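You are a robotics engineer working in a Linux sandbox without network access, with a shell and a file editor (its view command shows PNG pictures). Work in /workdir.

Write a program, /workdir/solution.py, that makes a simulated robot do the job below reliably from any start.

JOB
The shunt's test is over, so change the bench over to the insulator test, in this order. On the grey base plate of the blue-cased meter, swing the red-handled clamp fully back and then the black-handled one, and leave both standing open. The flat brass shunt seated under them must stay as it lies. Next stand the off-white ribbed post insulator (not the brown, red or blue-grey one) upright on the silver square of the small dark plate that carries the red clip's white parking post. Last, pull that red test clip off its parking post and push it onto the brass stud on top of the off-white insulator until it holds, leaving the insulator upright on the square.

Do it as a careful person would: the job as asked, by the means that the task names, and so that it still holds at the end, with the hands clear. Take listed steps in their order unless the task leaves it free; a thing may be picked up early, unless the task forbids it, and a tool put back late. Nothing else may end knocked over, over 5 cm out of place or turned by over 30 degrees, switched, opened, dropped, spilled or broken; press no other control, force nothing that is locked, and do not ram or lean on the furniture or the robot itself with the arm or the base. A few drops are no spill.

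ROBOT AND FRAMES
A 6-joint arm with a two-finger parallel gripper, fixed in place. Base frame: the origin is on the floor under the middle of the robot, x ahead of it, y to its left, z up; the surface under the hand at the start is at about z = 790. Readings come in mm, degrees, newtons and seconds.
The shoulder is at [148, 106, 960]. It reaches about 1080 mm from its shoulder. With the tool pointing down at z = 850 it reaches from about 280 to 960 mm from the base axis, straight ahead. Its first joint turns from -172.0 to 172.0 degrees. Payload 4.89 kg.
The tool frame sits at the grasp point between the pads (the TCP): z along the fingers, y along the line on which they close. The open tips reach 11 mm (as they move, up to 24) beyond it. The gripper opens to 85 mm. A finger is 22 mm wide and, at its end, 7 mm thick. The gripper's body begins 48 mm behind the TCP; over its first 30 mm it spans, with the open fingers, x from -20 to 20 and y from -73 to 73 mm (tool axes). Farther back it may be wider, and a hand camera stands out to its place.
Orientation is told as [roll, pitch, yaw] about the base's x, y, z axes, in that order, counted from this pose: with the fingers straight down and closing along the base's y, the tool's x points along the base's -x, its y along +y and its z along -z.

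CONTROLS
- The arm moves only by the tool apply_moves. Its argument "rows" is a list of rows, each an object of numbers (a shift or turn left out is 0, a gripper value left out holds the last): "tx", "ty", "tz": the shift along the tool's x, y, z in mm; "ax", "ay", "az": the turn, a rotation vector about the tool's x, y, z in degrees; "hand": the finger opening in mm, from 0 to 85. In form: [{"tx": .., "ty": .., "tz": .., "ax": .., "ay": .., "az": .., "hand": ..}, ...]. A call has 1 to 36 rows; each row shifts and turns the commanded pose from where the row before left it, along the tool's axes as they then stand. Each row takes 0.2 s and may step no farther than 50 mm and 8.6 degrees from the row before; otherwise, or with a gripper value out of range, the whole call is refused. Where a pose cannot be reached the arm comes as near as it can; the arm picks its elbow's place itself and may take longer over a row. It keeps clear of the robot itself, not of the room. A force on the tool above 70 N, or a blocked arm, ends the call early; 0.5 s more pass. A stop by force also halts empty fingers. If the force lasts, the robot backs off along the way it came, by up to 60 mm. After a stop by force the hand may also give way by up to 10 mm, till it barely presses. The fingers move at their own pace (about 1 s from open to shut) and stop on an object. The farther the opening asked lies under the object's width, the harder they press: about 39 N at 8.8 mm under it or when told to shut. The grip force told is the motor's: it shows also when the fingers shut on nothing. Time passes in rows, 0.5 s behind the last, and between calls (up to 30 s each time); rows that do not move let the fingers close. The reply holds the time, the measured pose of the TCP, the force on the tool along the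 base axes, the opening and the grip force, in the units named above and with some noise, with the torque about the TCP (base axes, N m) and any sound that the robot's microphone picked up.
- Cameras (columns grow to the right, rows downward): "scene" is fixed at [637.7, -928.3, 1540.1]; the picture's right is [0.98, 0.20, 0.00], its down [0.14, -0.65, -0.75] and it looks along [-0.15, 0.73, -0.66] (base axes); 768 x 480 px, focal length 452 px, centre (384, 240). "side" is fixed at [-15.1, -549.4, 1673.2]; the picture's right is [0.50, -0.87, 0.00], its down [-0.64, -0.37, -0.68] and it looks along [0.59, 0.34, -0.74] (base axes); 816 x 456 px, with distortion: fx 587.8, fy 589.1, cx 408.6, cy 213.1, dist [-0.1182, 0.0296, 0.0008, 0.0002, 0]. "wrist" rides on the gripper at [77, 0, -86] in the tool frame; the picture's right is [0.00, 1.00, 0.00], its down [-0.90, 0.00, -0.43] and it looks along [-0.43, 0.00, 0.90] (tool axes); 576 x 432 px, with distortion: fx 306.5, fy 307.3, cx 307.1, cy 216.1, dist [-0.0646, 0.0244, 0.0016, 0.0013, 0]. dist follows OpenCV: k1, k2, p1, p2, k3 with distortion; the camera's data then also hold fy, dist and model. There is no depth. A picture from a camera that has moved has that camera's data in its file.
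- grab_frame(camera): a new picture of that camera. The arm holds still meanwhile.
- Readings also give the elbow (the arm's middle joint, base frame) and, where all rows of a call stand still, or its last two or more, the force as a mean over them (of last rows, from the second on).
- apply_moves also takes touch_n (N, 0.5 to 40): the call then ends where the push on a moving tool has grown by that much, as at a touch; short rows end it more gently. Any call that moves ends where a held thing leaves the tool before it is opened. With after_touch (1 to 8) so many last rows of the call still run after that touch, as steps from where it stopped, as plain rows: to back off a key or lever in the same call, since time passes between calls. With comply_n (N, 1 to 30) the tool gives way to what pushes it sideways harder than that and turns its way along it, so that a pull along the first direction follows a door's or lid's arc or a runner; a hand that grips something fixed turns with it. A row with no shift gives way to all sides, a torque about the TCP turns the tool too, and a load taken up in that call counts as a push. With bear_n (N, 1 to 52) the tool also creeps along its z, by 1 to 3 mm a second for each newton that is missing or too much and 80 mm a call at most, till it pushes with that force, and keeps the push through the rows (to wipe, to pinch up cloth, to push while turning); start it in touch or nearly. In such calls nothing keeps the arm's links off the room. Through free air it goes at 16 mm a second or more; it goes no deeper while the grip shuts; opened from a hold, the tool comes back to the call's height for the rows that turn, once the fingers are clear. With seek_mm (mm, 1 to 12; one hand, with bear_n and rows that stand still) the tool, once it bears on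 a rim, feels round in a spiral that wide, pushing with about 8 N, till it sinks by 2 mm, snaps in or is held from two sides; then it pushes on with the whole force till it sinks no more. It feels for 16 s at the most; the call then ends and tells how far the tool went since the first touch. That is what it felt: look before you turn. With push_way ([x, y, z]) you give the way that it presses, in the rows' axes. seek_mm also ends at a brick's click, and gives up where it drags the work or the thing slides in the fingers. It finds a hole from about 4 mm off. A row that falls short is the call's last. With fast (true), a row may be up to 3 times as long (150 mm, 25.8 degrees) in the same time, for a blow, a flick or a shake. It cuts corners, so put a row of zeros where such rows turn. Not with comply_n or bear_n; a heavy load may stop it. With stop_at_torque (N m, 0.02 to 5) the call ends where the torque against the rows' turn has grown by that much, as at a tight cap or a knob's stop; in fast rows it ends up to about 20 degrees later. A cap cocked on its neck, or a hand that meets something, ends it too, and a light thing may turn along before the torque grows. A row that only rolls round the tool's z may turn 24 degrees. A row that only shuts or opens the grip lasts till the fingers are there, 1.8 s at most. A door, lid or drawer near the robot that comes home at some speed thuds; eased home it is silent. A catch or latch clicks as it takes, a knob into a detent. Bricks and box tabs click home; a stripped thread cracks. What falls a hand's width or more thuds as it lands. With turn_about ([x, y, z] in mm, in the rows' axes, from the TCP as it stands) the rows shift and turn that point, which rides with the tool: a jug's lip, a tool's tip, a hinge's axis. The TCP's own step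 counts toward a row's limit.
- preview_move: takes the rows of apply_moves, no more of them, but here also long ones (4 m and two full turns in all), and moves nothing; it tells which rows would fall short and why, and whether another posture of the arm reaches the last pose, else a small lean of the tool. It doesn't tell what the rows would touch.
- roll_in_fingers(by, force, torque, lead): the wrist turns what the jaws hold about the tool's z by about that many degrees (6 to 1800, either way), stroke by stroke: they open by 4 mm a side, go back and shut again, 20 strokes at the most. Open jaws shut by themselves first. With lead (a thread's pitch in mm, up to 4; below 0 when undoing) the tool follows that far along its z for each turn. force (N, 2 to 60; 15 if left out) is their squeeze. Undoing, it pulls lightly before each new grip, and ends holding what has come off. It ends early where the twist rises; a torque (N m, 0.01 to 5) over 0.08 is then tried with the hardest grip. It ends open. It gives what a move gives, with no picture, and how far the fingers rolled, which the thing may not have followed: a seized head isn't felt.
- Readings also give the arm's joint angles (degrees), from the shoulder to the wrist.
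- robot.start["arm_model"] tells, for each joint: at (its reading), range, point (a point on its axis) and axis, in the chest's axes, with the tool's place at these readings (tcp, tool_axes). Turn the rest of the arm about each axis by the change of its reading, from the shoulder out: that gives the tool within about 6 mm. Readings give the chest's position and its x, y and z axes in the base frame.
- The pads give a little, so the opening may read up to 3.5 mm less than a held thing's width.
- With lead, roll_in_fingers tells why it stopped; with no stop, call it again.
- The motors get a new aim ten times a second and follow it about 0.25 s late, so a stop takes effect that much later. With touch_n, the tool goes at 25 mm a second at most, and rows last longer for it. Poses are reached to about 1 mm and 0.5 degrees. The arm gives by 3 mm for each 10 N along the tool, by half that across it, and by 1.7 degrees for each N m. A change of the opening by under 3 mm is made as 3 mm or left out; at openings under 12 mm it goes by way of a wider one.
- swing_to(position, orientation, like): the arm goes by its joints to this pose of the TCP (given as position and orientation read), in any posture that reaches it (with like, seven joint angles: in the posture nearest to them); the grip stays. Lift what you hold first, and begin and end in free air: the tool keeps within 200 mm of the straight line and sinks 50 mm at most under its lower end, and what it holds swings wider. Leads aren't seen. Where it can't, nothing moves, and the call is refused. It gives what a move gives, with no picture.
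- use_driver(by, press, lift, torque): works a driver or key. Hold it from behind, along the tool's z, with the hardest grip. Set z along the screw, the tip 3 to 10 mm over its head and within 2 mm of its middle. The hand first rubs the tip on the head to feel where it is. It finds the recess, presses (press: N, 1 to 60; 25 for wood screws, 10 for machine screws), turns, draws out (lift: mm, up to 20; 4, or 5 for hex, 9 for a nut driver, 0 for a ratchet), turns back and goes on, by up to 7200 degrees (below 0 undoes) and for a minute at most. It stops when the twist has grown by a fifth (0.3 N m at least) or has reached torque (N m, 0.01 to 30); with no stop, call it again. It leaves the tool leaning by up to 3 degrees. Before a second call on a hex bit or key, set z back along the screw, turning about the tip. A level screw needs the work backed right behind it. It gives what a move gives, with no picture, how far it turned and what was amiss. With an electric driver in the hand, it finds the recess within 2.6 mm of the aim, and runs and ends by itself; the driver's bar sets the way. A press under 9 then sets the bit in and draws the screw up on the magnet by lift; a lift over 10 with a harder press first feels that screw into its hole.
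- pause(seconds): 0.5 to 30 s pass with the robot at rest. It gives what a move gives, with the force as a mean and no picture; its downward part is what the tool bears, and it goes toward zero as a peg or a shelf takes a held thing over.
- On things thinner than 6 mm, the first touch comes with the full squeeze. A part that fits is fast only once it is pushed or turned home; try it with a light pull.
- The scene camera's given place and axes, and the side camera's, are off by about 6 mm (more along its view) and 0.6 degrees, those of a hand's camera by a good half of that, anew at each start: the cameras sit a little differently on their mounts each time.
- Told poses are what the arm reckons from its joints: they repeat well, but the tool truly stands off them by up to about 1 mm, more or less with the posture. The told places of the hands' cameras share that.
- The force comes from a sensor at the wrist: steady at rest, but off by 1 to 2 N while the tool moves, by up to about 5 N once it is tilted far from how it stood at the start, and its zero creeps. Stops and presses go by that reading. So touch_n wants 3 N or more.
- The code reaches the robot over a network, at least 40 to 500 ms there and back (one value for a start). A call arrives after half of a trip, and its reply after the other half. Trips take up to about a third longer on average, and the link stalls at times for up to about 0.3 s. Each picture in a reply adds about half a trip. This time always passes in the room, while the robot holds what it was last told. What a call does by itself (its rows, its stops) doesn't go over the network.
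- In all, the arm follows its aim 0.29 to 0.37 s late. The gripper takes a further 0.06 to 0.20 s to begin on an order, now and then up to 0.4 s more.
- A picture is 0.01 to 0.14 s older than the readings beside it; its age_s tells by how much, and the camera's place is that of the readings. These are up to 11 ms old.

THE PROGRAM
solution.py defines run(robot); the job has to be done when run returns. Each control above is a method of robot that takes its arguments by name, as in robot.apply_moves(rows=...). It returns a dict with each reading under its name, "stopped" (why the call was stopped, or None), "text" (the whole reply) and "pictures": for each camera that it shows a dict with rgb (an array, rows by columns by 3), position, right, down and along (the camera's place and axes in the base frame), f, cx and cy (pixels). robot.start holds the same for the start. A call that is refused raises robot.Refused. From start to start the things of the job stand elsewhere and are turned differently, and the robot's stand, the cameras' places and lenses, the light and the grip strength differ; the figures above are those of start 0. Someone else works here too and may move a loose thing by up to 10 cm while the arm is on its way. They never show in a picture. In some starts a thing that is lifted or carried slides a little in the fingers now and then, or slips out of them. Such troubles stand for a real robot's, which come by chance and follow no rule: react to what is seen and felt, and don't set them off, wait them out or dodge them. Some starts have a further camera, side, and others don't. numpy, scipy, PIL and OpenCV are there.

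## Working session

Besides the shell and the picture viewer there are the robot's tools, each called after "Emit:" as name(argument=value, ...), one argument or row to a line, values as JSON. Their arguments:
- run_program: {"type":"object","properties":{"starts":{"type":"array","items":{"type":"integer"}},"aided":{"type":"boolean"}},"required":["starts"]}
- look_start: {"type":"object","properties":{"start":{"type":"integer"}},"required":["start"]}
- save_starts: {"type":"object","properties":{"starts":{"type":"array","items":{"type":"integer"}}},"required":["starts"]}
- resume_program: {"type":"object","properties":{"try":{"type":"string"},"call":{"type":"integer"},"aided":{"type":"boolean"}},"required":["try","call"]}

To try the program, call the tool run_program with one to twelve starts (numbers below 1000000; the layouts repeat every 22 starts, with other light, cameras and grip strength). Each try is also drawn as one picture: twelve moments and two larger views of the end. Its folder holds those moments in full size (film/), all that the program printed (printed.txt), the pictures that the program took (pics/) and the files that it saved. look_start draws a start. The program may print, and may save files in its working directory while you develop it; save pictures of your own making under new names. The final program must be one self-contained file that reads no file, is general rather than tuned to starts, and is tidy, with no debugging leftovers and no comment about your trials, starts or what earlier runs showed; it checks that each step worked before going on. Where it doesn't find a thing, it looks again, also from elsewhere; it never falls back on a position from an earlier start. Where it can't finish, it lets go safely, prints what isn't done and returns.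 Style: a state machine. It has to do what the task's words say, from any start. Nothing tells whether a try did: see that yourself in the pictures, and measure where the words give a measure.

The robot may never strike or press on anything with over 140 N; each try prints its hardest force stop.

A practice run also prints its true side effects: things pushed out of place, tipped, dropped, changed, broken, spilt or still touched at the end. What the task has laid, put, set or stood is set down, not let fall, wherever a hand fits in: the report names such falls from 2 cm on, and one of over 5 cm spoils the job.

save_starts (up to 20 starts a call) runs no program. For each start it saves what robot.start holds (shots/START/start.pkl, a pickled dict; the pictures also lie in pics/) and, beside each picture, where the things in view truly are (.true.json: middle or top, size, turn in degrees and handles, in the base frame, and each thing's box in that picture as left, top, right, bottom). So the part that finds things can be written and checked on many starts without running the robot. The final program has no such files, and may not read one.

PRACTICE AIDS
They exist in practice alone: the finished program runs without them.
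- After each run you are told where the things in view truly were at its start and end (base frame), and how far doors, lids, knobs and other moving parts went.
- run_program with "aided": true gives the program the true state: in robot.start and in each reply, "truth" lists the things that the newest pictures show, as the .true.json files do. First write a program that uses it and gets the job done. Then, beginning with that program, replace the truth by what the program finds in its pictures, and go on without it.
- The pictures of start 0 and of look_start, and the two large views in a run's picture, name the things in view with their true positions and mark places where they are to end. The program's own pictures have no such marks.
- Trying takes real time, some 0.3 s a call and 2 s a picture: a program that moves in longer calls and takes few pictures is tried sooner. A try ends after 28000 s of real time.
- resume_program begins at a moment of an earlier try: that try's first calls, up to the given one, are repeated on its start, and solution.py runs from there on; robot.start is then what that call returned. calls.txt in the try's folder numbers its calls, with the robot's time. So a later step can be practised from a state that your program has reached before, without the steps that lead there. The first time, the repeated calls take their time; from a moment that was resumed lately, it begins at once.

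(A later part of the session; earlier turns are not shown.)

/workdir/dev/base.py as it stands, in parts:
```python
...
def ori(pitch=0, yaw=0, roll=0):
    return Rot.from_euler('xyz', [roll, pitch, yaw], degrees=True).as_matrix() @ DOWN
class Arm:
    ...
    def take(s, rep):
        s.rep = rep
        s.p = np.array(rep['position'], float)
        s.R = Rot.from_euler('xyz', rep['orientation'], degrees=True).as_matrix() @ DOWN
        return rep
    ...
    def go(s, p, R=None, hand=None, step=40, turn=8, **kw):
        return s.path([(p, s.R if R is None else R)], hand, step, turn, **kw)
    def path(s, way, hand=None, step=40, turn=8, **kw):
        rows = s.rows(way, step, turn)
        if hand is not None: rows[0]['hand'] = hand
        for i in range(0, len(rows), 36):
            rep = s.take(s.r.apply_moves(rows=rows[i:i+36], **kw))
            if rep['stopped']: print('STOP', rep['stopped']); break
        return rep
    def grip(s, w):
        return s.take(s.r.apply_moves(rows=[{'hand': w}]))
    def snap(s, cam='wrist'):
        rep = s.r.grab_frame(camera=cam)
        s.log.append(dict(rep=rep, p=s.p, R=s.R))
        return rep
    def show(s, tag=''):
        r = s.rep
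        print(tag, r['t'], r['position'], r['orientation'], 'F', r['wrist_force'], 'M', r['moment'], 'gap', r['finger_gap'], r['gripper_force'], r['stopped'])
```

View /workdir/dev/v1.png

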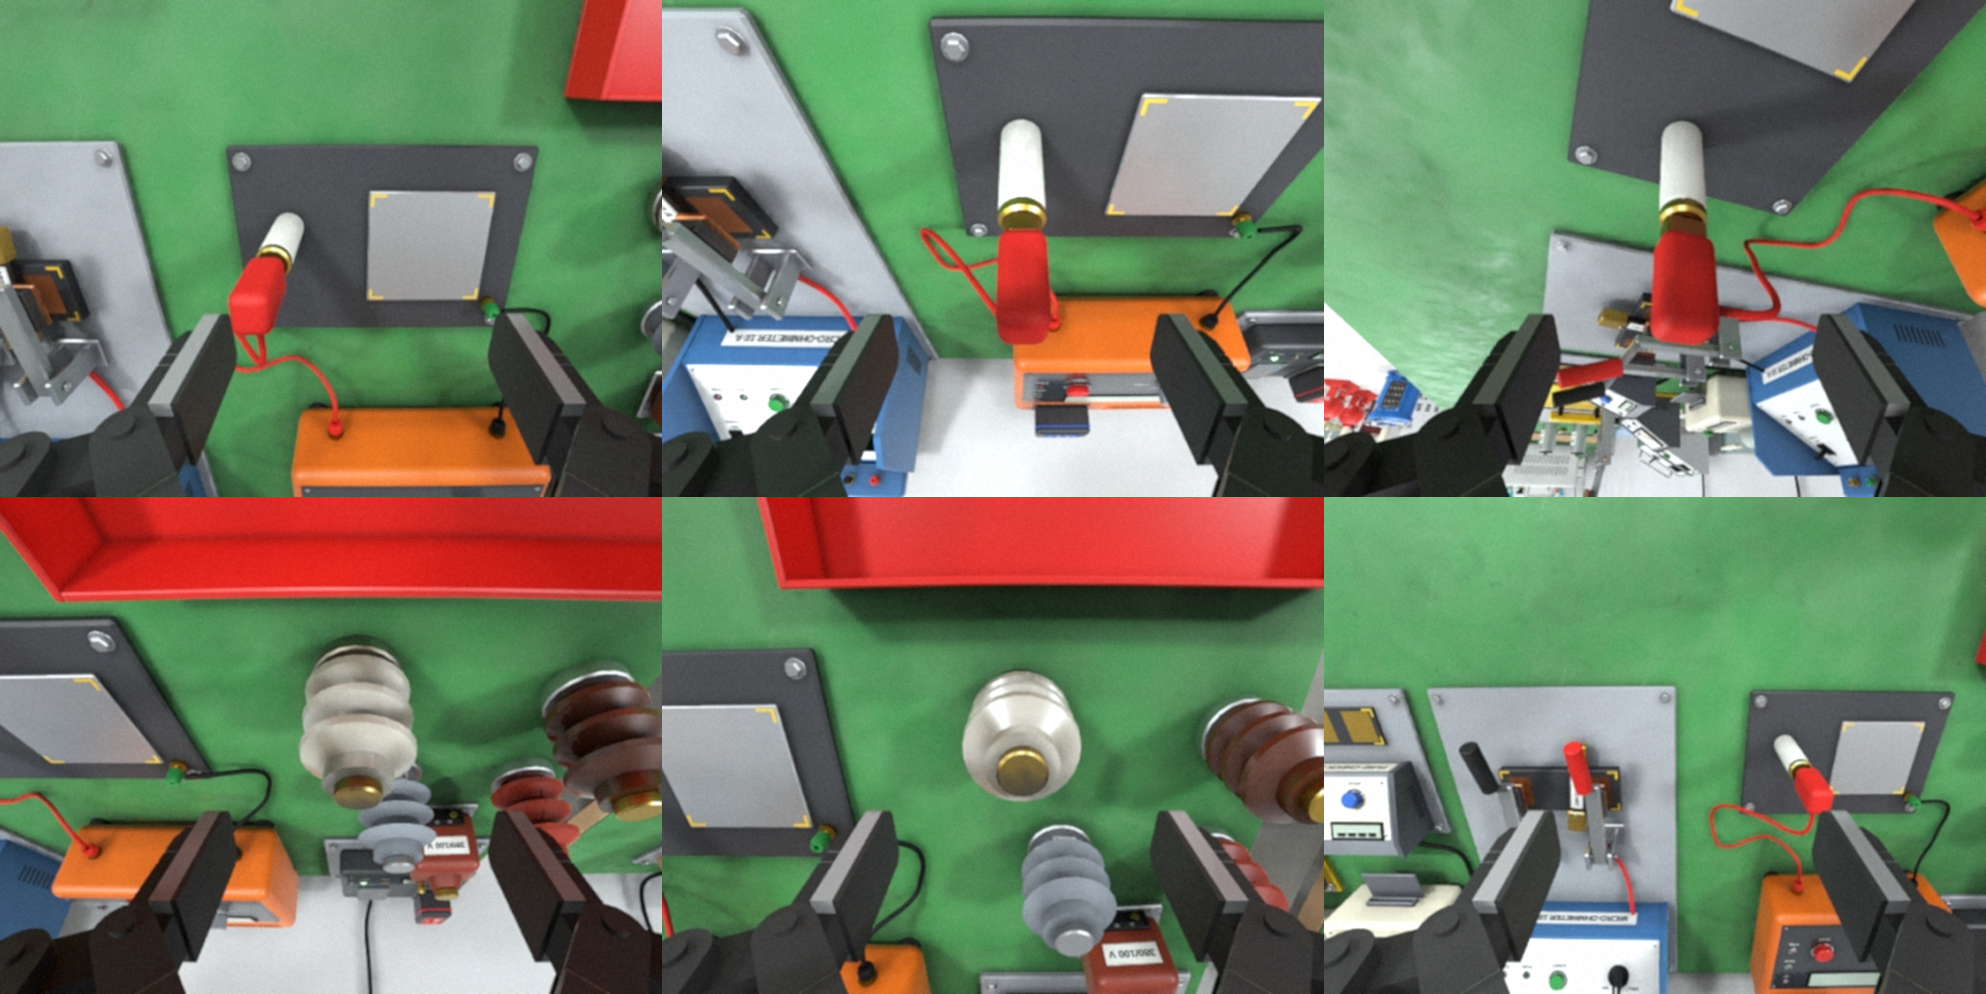

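View /workdir/dev/v.png

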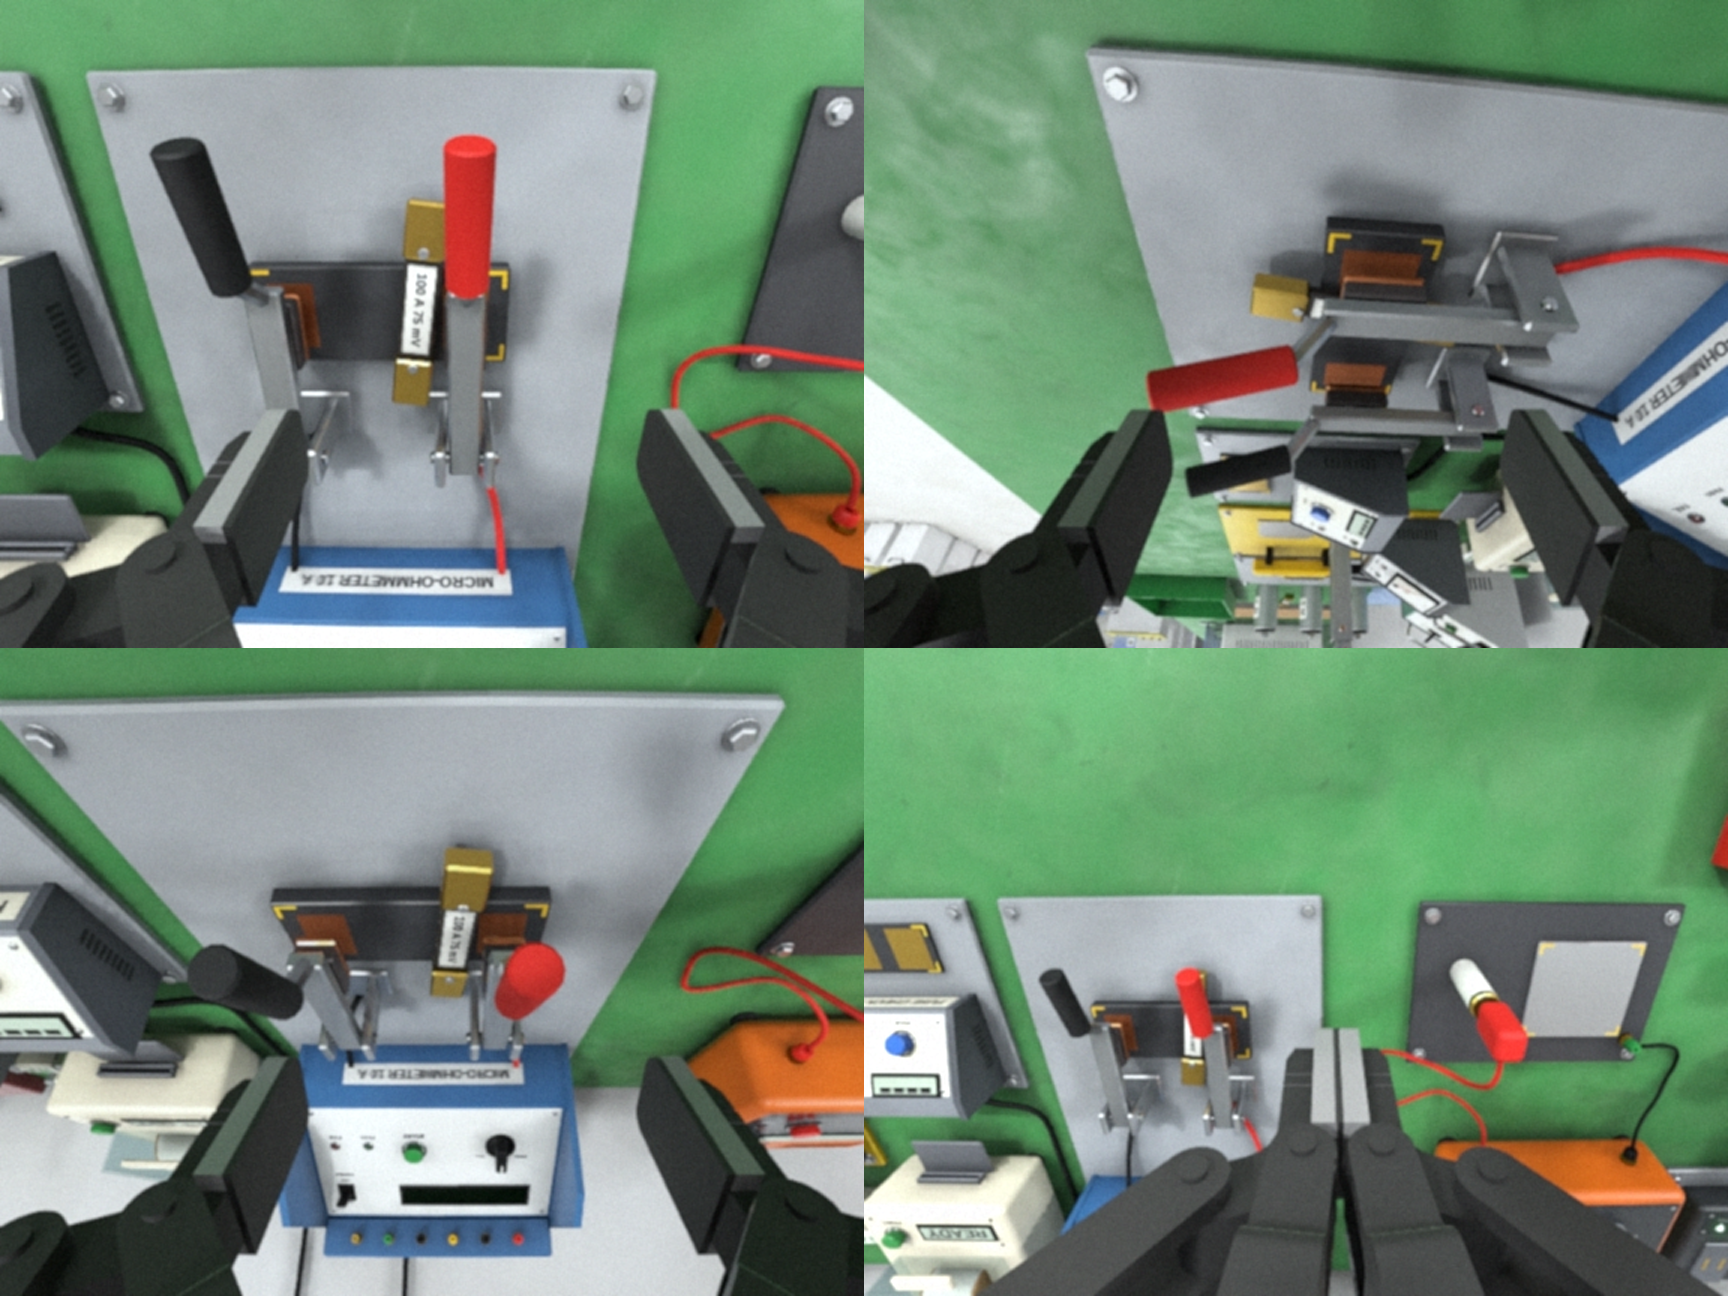

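```bash
cd /workdir; cat > dev/z.py <<'E'
import pickle,sys,cv2,numpy as np
L=pickle.load(open('runs/003_start0/log.pkl','rb'))
def c(i,x,y,w=70,h=110,s=3.2):
    im=list(L[i]['rep']['pictures'].values())[0]['rgb'][...,::-1]
    return cv2.resize(im[y-h:y+h,x-w:x+w],None,fx=s,fy=s,interpolation=cv2.INTER_CUBIC)
cv2.imwrite('dev/v.png',np.hstack([c(1,312,205),c(2,312,205),c(3,312,200),c(4,312,200)]))
print(L[1]['rep']['truth'] if 0 else '')
for l in L[:3]: print(l['p'], {k:v for k,v in l['rep']['pictures']['wrist'].items() if k!='rgb'})
print(L[0]['rep']['truth'].keys() if isinstance(L[0]['rep']['truth'],dict) else [t['name'] for t in L[0]['rep']['truth']])
for t in L[3]['rep']['truth']: print(t)
E
python3 dev/z.py
```

```text
[ 523.  -219.5  986.9] {'position': array([ 446.1, -220.4, 1072.7]), 'right': array([4.e-04, 1.e+00, 1.e-04]), 'down': array([ 9.026e-01, -4.000e-04,  4.303e-01]), 'along': array([ 4.303e-01, -1.000e-04, -9.026e-01]), 'f': 306.5, 'cx': 307.1, 'cy': 216.1, 'fy': 307.3, 'dist': array([-0.0646,  0.0244,  0.0016,  0.0013,  0.    ]), 'model': 'radial', 'age_s': 0.101}
[ 524.4 -275.4  942.3] {'position': array([ 414.6, -276.3,  978.3]), 'right': array([-0.001 ,  1.    , -0.0017]), 'down': array([0.5639, 0.002 , 0.8259]), 'along': array([ 8.259e-01, -1.000e-04, -5.639e-01]), 'f': 306.5, 'cx': 307.1, 'cy': 216.1, 'fy': 307.3, 'dist': array([-0.0646,  0.0244,  0.0016,  0.0013,  0.    ]), 'model': 'radial', 'age_s': 0.084}
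[ 544.8 -246.2  942.4] {'position': array([ 506.7, -143.2,  978.9]), 'right': array([0.9411, 0.3383, 0.0024]), 'down': array([ 0.1906, -0.536 ,  0.8224]), 'along': array([ 0.2795, -0.7735, -0.5688]), 'f': 306.5, 'cx': 307.1, 'cy': 216.1, 'fy': 307.3, 'dist': array([-0.0646,  0.0244,  0.0016,  0.0013,  0.    ]), 'model': 'radial', 'age_s': 0.101}
['micro-ohmmeter left clamp', 'micro-ohmmeter right clamp', 'current shunt', 'post insulator', 'earth plate', 'test clip', 'red test lead', 'black earth lead', 'insulation tester test button', 'insulation tester range dial', 'surge arrester', 'insulation tester', 'parts tray', 'fuse drawer', 'battery pack', 'micro-ohmmeter range dial']
{'name': 'micro-ohmmeter left clamp', 'centre': [604.0, -500.0, 852.0], 'handles': [[543.0, -500.0, 881.0]], 'moves': 'turns', 'axis': [0.0, 1.0, 0.0], 'pivot': [690.0, -500.0, 844.0], 'now': -0.0, 'shut_open': [0.0, 80.0]}
{'name': 'micro-ohmmeter right clamp', 'centre': [604.0, -600.0, 852.0], 'handles': [[543.0, -600.0, 881.0]], 'moves': 'turns', 'axis': [0.0, 1.0, 0.0], 'pivot': [690.0, -600.0, 844.0], 'now': -0.0, 'shut_open': [0.0, 80.0]}
{'name': 'current shunt', 'centre': [607.0, -526.0, 816.0], 'size': [120.0, 22.0, 14.0], 'yaw': -7.0, 'tilt': 2, 'foot_top_z': [807.0, 825.0]}
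{'name': 'post insulator', 'centre': [533.0, 51.0, 835.0], 'size': [60.0, 60.0, 90.0], 'yaw': 112.0, 'tilt': 0, 'foot_top_z': [790.0, 880.0]}
{'name': 'earth plate', 'top': [575.0, -160.0, 802.0], 'size': [100.0, 100.0], 'yaw': -90.0}
{'name': 'test clip', 'centre': [555.0, -275.0, 895.0], 'size': [22.0, 26.0, 58.0], 'yaw': -90.0, 'tilt': 0, 'foot_top_z': [866.0, 925.0]}
{'name': 'parts tray', 'centre': [355.0, 83.0, 812.0], 'size': [300.0, 200.0, 45.0], 'yaw': -90.0, 'tilt': 0, 'foot_top_z': [790.0, 835.0]}
{'name': 'post insulator', 'centre': [550.0, 203.0, 835.0], 'size': [60.0, 60.0, 90.0], 'yaw': -95.0, 'tilt': 0, 'foot_top_z': [790.0, 880.0]}
{'name': 'surge arrester', 'centre': [650.0, 83.0, 835.0], 'size': [60.0, 60.0, 90.0], 'yaw': -94.0, 'tilt': 0, 'foot_top_z': [790.0, 880.0]}
{'name': 'black earth lead', 'centre': [679.0, -56.0, 808.0], 'corners': [[630.0, -90.0, 812.0], [741.0, -80.0, 835.0], [702.0, -42.0, 799.0], [642.0, -43.0, 798.0]], 'top_z': 835.0}
{'name': 'post insulator', 'centre': [660.0, 203.0, 835.0], 'size': [60.0, 60.0, 90.0], 'yaw': -90.0, 'tilt': 0, 'foot_top_z': [790.0, 880.0]}
{'name': 'voltage transformer', 'centre': [755.0, 143.0, 835.0], 'size': [80.0, 70.0, 90.0], 'yaw': -87.0, 'tilt': 0, 'foot_top_z': [790.0, 880.0]}
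{'name': 'fuse drawer', 'centre': [381.0, -50.0, 639.0], 'handles': [[191.0, -50.0, 646.0]], 'moves': 'slides', 'axis': [-1.0, 0.0, 0.0], 'now': 0.0, 'shut_open': [0.0, 328.0]}
{'name': 'insulation tester range dial', 'centre': [812.0, -110.0, 891.0], 'handles': [[812.0, -110.0, 896.0]], 'moves': 'turns', 'axis': [0.0, 0.0, -1.0], 'pivot': [812.0, -110.0, 880.0], 'now': 0.0, 'shut_open': [0.0, 150.0]}
{'name': 'red test lead', 'centre': [663.0, -305.0, 829.0], 'corners': [[642.0, -351.0, 803.0], [715.0, -344.0, 793.0], [741.0, -240.0, 835.0], [571.0, -275.0, 910.0]], 'top_z': 910.0}
{'name': 'insulation tester test button', 'centre': [820.0, -210.0, 887.0], 'handles': [[820.0, -210.0, 891.0]], 'moves': 'slides', 'axis': [0.0, 0.0, -1.0], 'now': -0.0, 'shut_open': [0.0, 3.0]}
```

View /workdir/dev/v.png

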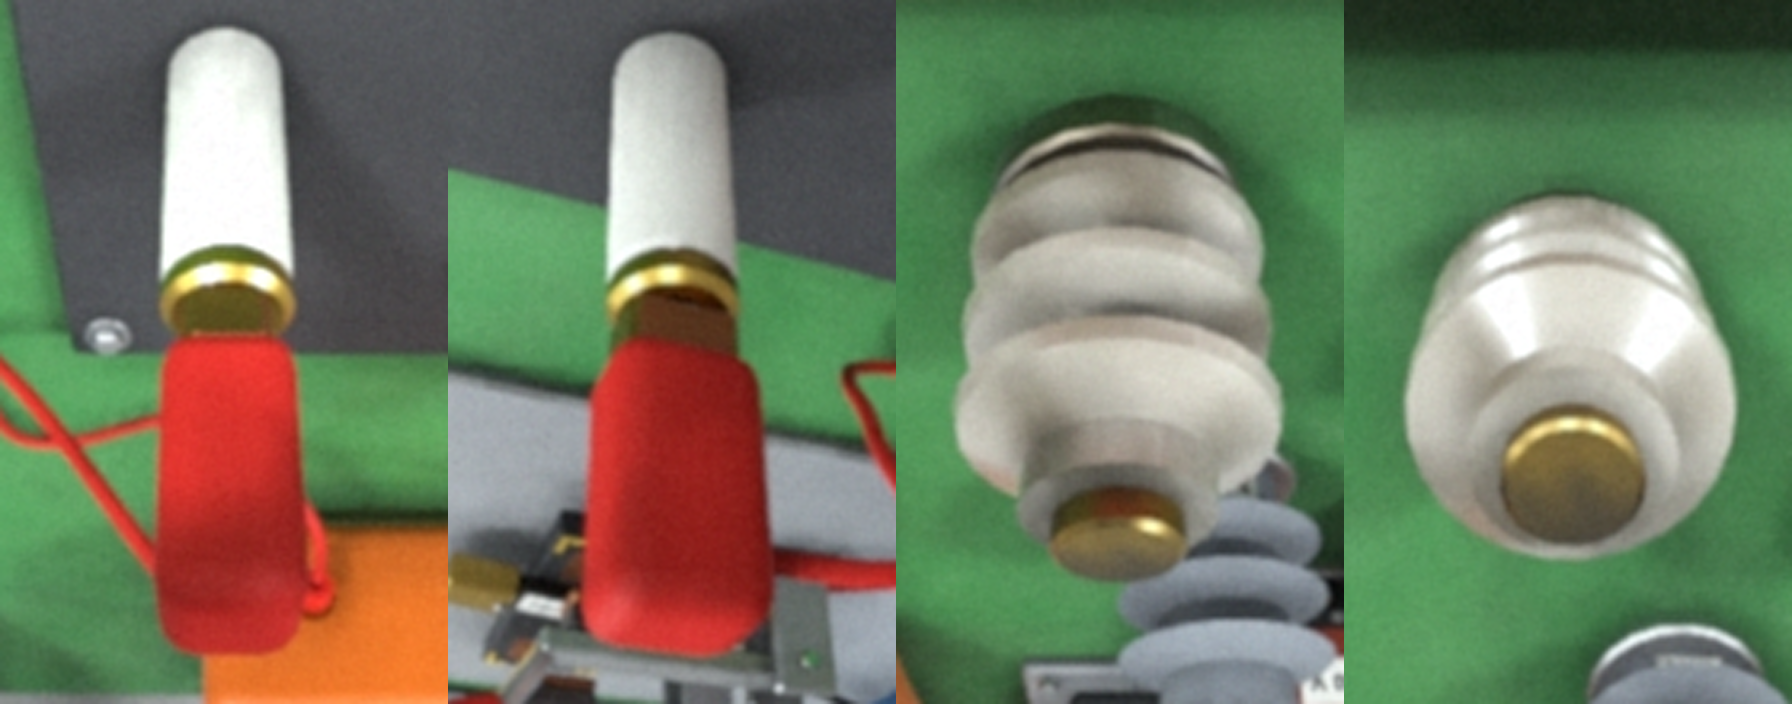

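```bash
cd /workdir; cat dev/base.py > solution.py; cat >> solution.py <<'E'
def run(robot):
    a = Arm(robot)
    def T(name, rep=None, near=None):
        c=[t for t in (rep or a.rep)['truth'] if t['name']==name]
        if near is not None: c.sort(key=lambda t: np.linalg.norm(np.array(t['centre'])-near))
        return c[0] if c else None
    def extra():
        for l in a.rep['text'].split('\n'):
            if l.split(':')[0] not in ('t','position','orientation','wrist_force','moment','finger_gap','gripper_force','joint angles','elbow','chest position','chest axes',"joints allow a turn about the tool's z of"): print('   >>',l[:300])
    P = np.array(T('earth plate')['top'])
    ins0=np.array(T('post insulator', near=P)['centre'])
    clip0=np.array(T('test clip')['centre'])
    pivs=[np.array(T(n)['pivot']) for n in ('micro-ohmmeter left clamp','micro-ohmmeter right clamp')]
    a.go([450,-400,1050], ori(-20)); a.show()
    for i in range(3): a.take(robot.pause(seconds=0.5)); a.show('pause')
    for i in range(3): a.take(robot.apply_moves(rows=[{}])); a.show('zero')
    for piv,name in zip(pivs,('micro-ohmmeter left clamp','micro-ohmmeter right clamp')):
        def H(deg, r=151.6):
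            t=np.radians(14.1+deg); return piv+r*np.array([-np.cos(t),0,np.sin(t)])
        R=ori(-45)
        a.path([(H(0)-R[:,2]*80+[0,0,60],R),(H(0)-R[:,2]*60,R)],hand=45); a.show('pre'); a.snap()
        a.go(H(0),R,step=15); a.show('at'); a.grip(0); a.show('grip'); a.snap()
        for d in [1,2,4,6,9,12,20,30,40,50,60,70,75,78,80,81,82]:
            a.go(H(d),ori(-45+d*0.2),step=12); a.show(f'{d}'); extra()
            if d in (40,82): print(T(name,a.snap()))
        a.grip(45); a.show('open'); extra()
        a.go(a.p-a.R[:,2]*70); a.show(); print(T(name,a.snap()))
        a.go(a.p+[-80,0,0])
    a.path([([ins0[0],ins0[1],1000],ori()),([ins0[0],ins0[1],930],ori())],hand=85)
    ins=T('post insulator',a.snap(),P); print(ins)
    c=np.array(ins['centre'])
    a.go([c[0],c[1],845],ori(),step=15); a.show(); a.grip(0); a.show('grip'); a.snap()
    a.take(robot.pause(seconds=0.5)); a.show('pause')
    a.go([c[0],c[1],880],step=15); a.show(); extra()
    a.take(robot.pause(seconds=0.5)); a.show('pause'); print(T('post insulator',a.snap(),P))
    a.go([P[0],P[1],880],step=20); a.show(); extra(); print(T('post insulator',a.snap(),P))
    a.go([P[0],P[1],850],step=3,touch_n=5); a.show('down'); extra()
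    a.take(robot.pause(seconds=0.5)); a.show('pause')
    a.grip(85); a.show(); a.go([P[0],P[1],960]); ins=T('post insulator',a.snap(),P); print(ins)
    a.go([clip0[0],clip0[1],960],hand=50); a.snap()
    a.go([clip0[0],clip0[1],908],step=15); a.grip(0); a.show('grip'); a.snap()
    for z in [910,912,914,916,918,920,923,926,930,940]:
        a.go([clip0[0],clip0[1],z]); a.show('pull'); extra()
    print(T('test clip',a.snap()))
    c=np.array(ins['centre'])
    a.path([([clip0[0],clip0[1],955],ori()),([c[0],c[1],955],ori())],step=20); a.show(); print(T('test clip',a.snap()))
    for z in [945,941,939,937,935,933,931,929,927,925,923]:
        a.go([c[0],c[1],z]); a.show('push'); extra()
        if a.rep['wrist_force'][2]>45: break
    print(T('test clip',a.snap()))
    a.go([c[0],c[1],936]); a.show(); 
    a.grip(50); a.go([c[0],c[1],1000]); print(T('test clip',a.snap()))
    pickle.dump(a.log, open('log.pkl', 'wb'))
E
```

```text
(no output)
```

Emit:
run_program(
  starts=[0],
  aided=true,
)

```text
start 0: the program ran to its end; ended at 124 s after 113 calls; force stops 9, the hardest at 101 N; side effects: test clip was not pressed home; picture: runs/004_start0/film.png
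truly, at the start (base frame, mm): micro-ohmmeter left clamp middle [604.0, -500.0, 852.0], turned to -0.0 degrees (shut 0.0, open 80.0); micro-ohmmeter right clamp middle [604.0, -600.0, 852.0], turned to -0.0 degrees (shut 0.0, open 80.0); current shunt middle [607.0, -526.0, 816.0], turned -7.0 degrees; post insulator middle [533.0, 51.0, 835.0], turned 112.0 degrees; earth plate top [575.0, -160.0, 802.0], turned -90.0 degrees; test clip middle [555.0, -275.0, 895.0], turned -90.0 degrees; red test lead middle [663.0, -305.0, 829.0]; insulation tester test button middle [820.0, -210.0, 887.0], slid to -0.0 (shut 0.0, open 3.0); insulation tester range dial middle [812.0, -110.0, 891.0], turned to 0.0 degrees (shut 0.0, open 150.0); black earth lead middle [679.0, -56.0, 808.0]; capacitor middle [869.0, -247.0, 1409.0], turned -91.0 degrees; capacitor middle [869.0, -160.0, 1409.0], turned -91.0 degrees; capacitor middle [868.0, -333.0, 1409.0], turned -89.0 degrees
truly, at the end (base frame, mm): micro-ohmmeter left clamp middle [683.0, -500.0, 930.0], turned to 80.0 degrees (shut 0.0, open 80.0); micro-ohmmeter right clamp middle [683.0, -600.0, 930.0], turned to 80.0 degrees (shut 0.0, open 80.0); current shunt middle [607.0, -526.0, 816.0], turned -7.0 degrees; post insulator middle [558.0, -48.0, 835.0], turned 98.0 degrees; earth plate top [575.0, -160.0, 802.0], turned -90.0 degrees; test clip middle [605.0, -16.0, 801.0], turned -103.0 degrees; black earth lead middle [679.0, -56.0, 808.0]; surge arrester middle [650.0, 83.0, 835.0], turned -94.0 degrees; red test lead middle [625.0, -179.0, 809.0]; insulation tester range dial middle [812.0, -110.0, 891.0], turned to 0.0 degrees (shut 0.0, open 150.0); post insulator middle [550.0, 203.0, 835.0], turned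 -95.0 degrees; parts tray middle [355.0, 83.0, 812.0], turned -90.0 degrees; post insulator middle [660.0, 203.0, 835.0], turned -90.0 degrees; voltage transformer middle [755.0, 143.0, 835.0], turned -87.0 degrees; insulation tester test button middle [820.0, -210.0, 887.0], slid to -0.0 (shut 0.0, open 3.0); insulation tester middle [862.0, -160.0, 835.0], turned -90.0 degrees
truly, parts that move: micro-ohmmeter left clamp turns from 0 (shut) to 80 (open) degrees: -0 at the start, -0 to 80 on the way, 80 at the end; micro-ohmmeter right clamp turns from 0 (shut) to 80 (open) degrees: -0 at the start, -0 to 80 on the way, 80 at the end; insulation tester test button slides from 0 (shut) to 3 (open) mm: -0 at the start, -0 to -0 on the way, -0 at the end; insulation tester range dial turns from 0 (shut) to 150 (open) degrees: 0 at the start, 0 to 0 on the way, 0 at the end; micro-ohmmeter range dial turns from 0 (shut) to 100 (open) degrees: 50 at the start, 50 to 50 on the way, 50 at the end; fuse checker test button slides from 0 (shut) to 3 (open) mm: -0 at the start, -0 to -0 on the way, -0 at the end; micro-ohmmeter start button slides from 0 (shut) to 3 (open) mm: -0 at the start, -0 to -0 on the way, -0 at the end; micro-ohmmeter power switch turns from 0 (shut) to 50 (open) degrees: -0 at the start, -0 to -0 on the way, -0 at the end
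 None
   >> stops so far: 9, the hardest at 101 N
{'name': 'test clip', 'centre': [555.0, -275.0, 927.0], 'size': [22.0, 26.0, 58.0], 'yaw': -90.0, 'tilt': 0, 'foot_top_z': [898.0, 956.0]}
 108.9 [557.1, -47.8, 954.8] [0.2, 0.0, -0.3] F [0.3, -1.0, -0.5] M [0.14, 0.05, 0.0] gap 22.0 38.9 None
{'name': 'test clip', 'centre': [557.0, -48.0, 942.0], 'size': [22.0, 26.0, 58.0], 'yaw': -90.0, 'tilt': 0, 'foot_top_z': [913.0, 971.0]}
push 110.0 [557.9, -48.4, 945.4] [0.2, 0.0, -0.3] F [0.4, 0.1, -0.1] M [-0.01, 0.07, 0.0] gap 22.0 38.5 None
   >> stops so far: 9, the hardest at 101 N
push 111.0 [558.0, -48.4, 940.9] [0.2, 0.0, -0.3] F [0.1, -0.1, -0.1] M [0.01, 0.02, 0.01] gap 22.0 38.9 None
   >> stops so far: 9, the hardest at 101 N
push 111.9 [557.7, -47.5, 939.1] [0.2, 0.0, -0.3] F [0.7, -0.1, 0.2] M [0.01, 0.09, 0.01] gap 22.0 39.3 None
   >> stops so far: 9, the hardest at 101 N
push 112.9 [558.4, -47.8, 936.9] [0.2, 0.0, -0.3] F [0.3, -0.3, 0.3] M [0.04, 0.04, 0.01] gap 22.0 39.2 None
   >> stops so far: 9, the hardest at 101 N
push 113.9 [557.6, -47.9, 935.1] [0.2, 0.0, -0.3] F [0.0, -0.1, -0.2] M [0.02, 0.02, 0.0] gap 22.0 38.7 None
   >> stops so far: 9, the hardest at 101 N
push 114.8 [558.0, -48.0, 932.8] [0.2, 0.0, -0.3] F [0.3, 0.0, 0.2] M [-0.01, 0.05, 0.01] gap 22.0 38.7 None
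   >> stops so far: 9, the hardest at 101 N
push 115.8 [558.0, -47.9, 930.8] [0.2, 0.0, -0.3] F [0.4, -0.3, 0.1] M [0.02, 0.07, 0.01] gap 22.0 38.2 None
   >> stops so far: 9, the hardest at 101 N
push 116.7 [558.1, -48.4, 929.0] [0.2, 0.0, -0.3] F [0.5, -0.4, 0.4] M [0.05, 0.08, 0.02] gap 22.0 38.8 None
   >> stops so far: 9, the hardest at 101 N
push 117.7 [558.0, -48.4, 927.1] [0.2, 0.0, -0.3] F [0.3, -0.2, 0.2] M [0.01, 0.06, 0.02] gap 22.0 38.2 None
   >> stops so far: 9, the hardest at 101 N
push 118.7 [558.1, -47.5, 925.0] [0.1, -0.1, -0.3] F [1.1, -0.8, 0.0] M [0.02, 0.0, 0.01] gap 22.0 39.0 None
   >> stops so far: 9, the hardest at 101 N
push 119.6 [558.6, -48.1, 923.4] [0.2, 0.0, -0.3] F [0.7, 0.2, 0.7] M [0.02, 0.06, 0.02] gap 22.0 38.5 None
   >> stops so far: 9, the hardest at 101 N
{'name': 'test clip', 'centre': [558.0, -48.0, 911.0], 'size': [22.0, 26.0, 58.0], 'yaw': -90.0, 'tilt': 0, 'foot_top_z': [882.0, 940.0]}
 120.7 [557.3, -48.0, 935.7] [0.2, 0.0, -0.3] F [0.3, -0.6, -0.7] M [0.06, 0.05, -0.01] gap 22.0 38.5 None
{'name': 'test clip', 'centre': [605.0, -16.0, 801.0], 'size': [22.0, 26.0, 58.0], 'yaw': -103.0, 'tilt': 90, 'foot_top_z': [790.0, 812.0]}
```

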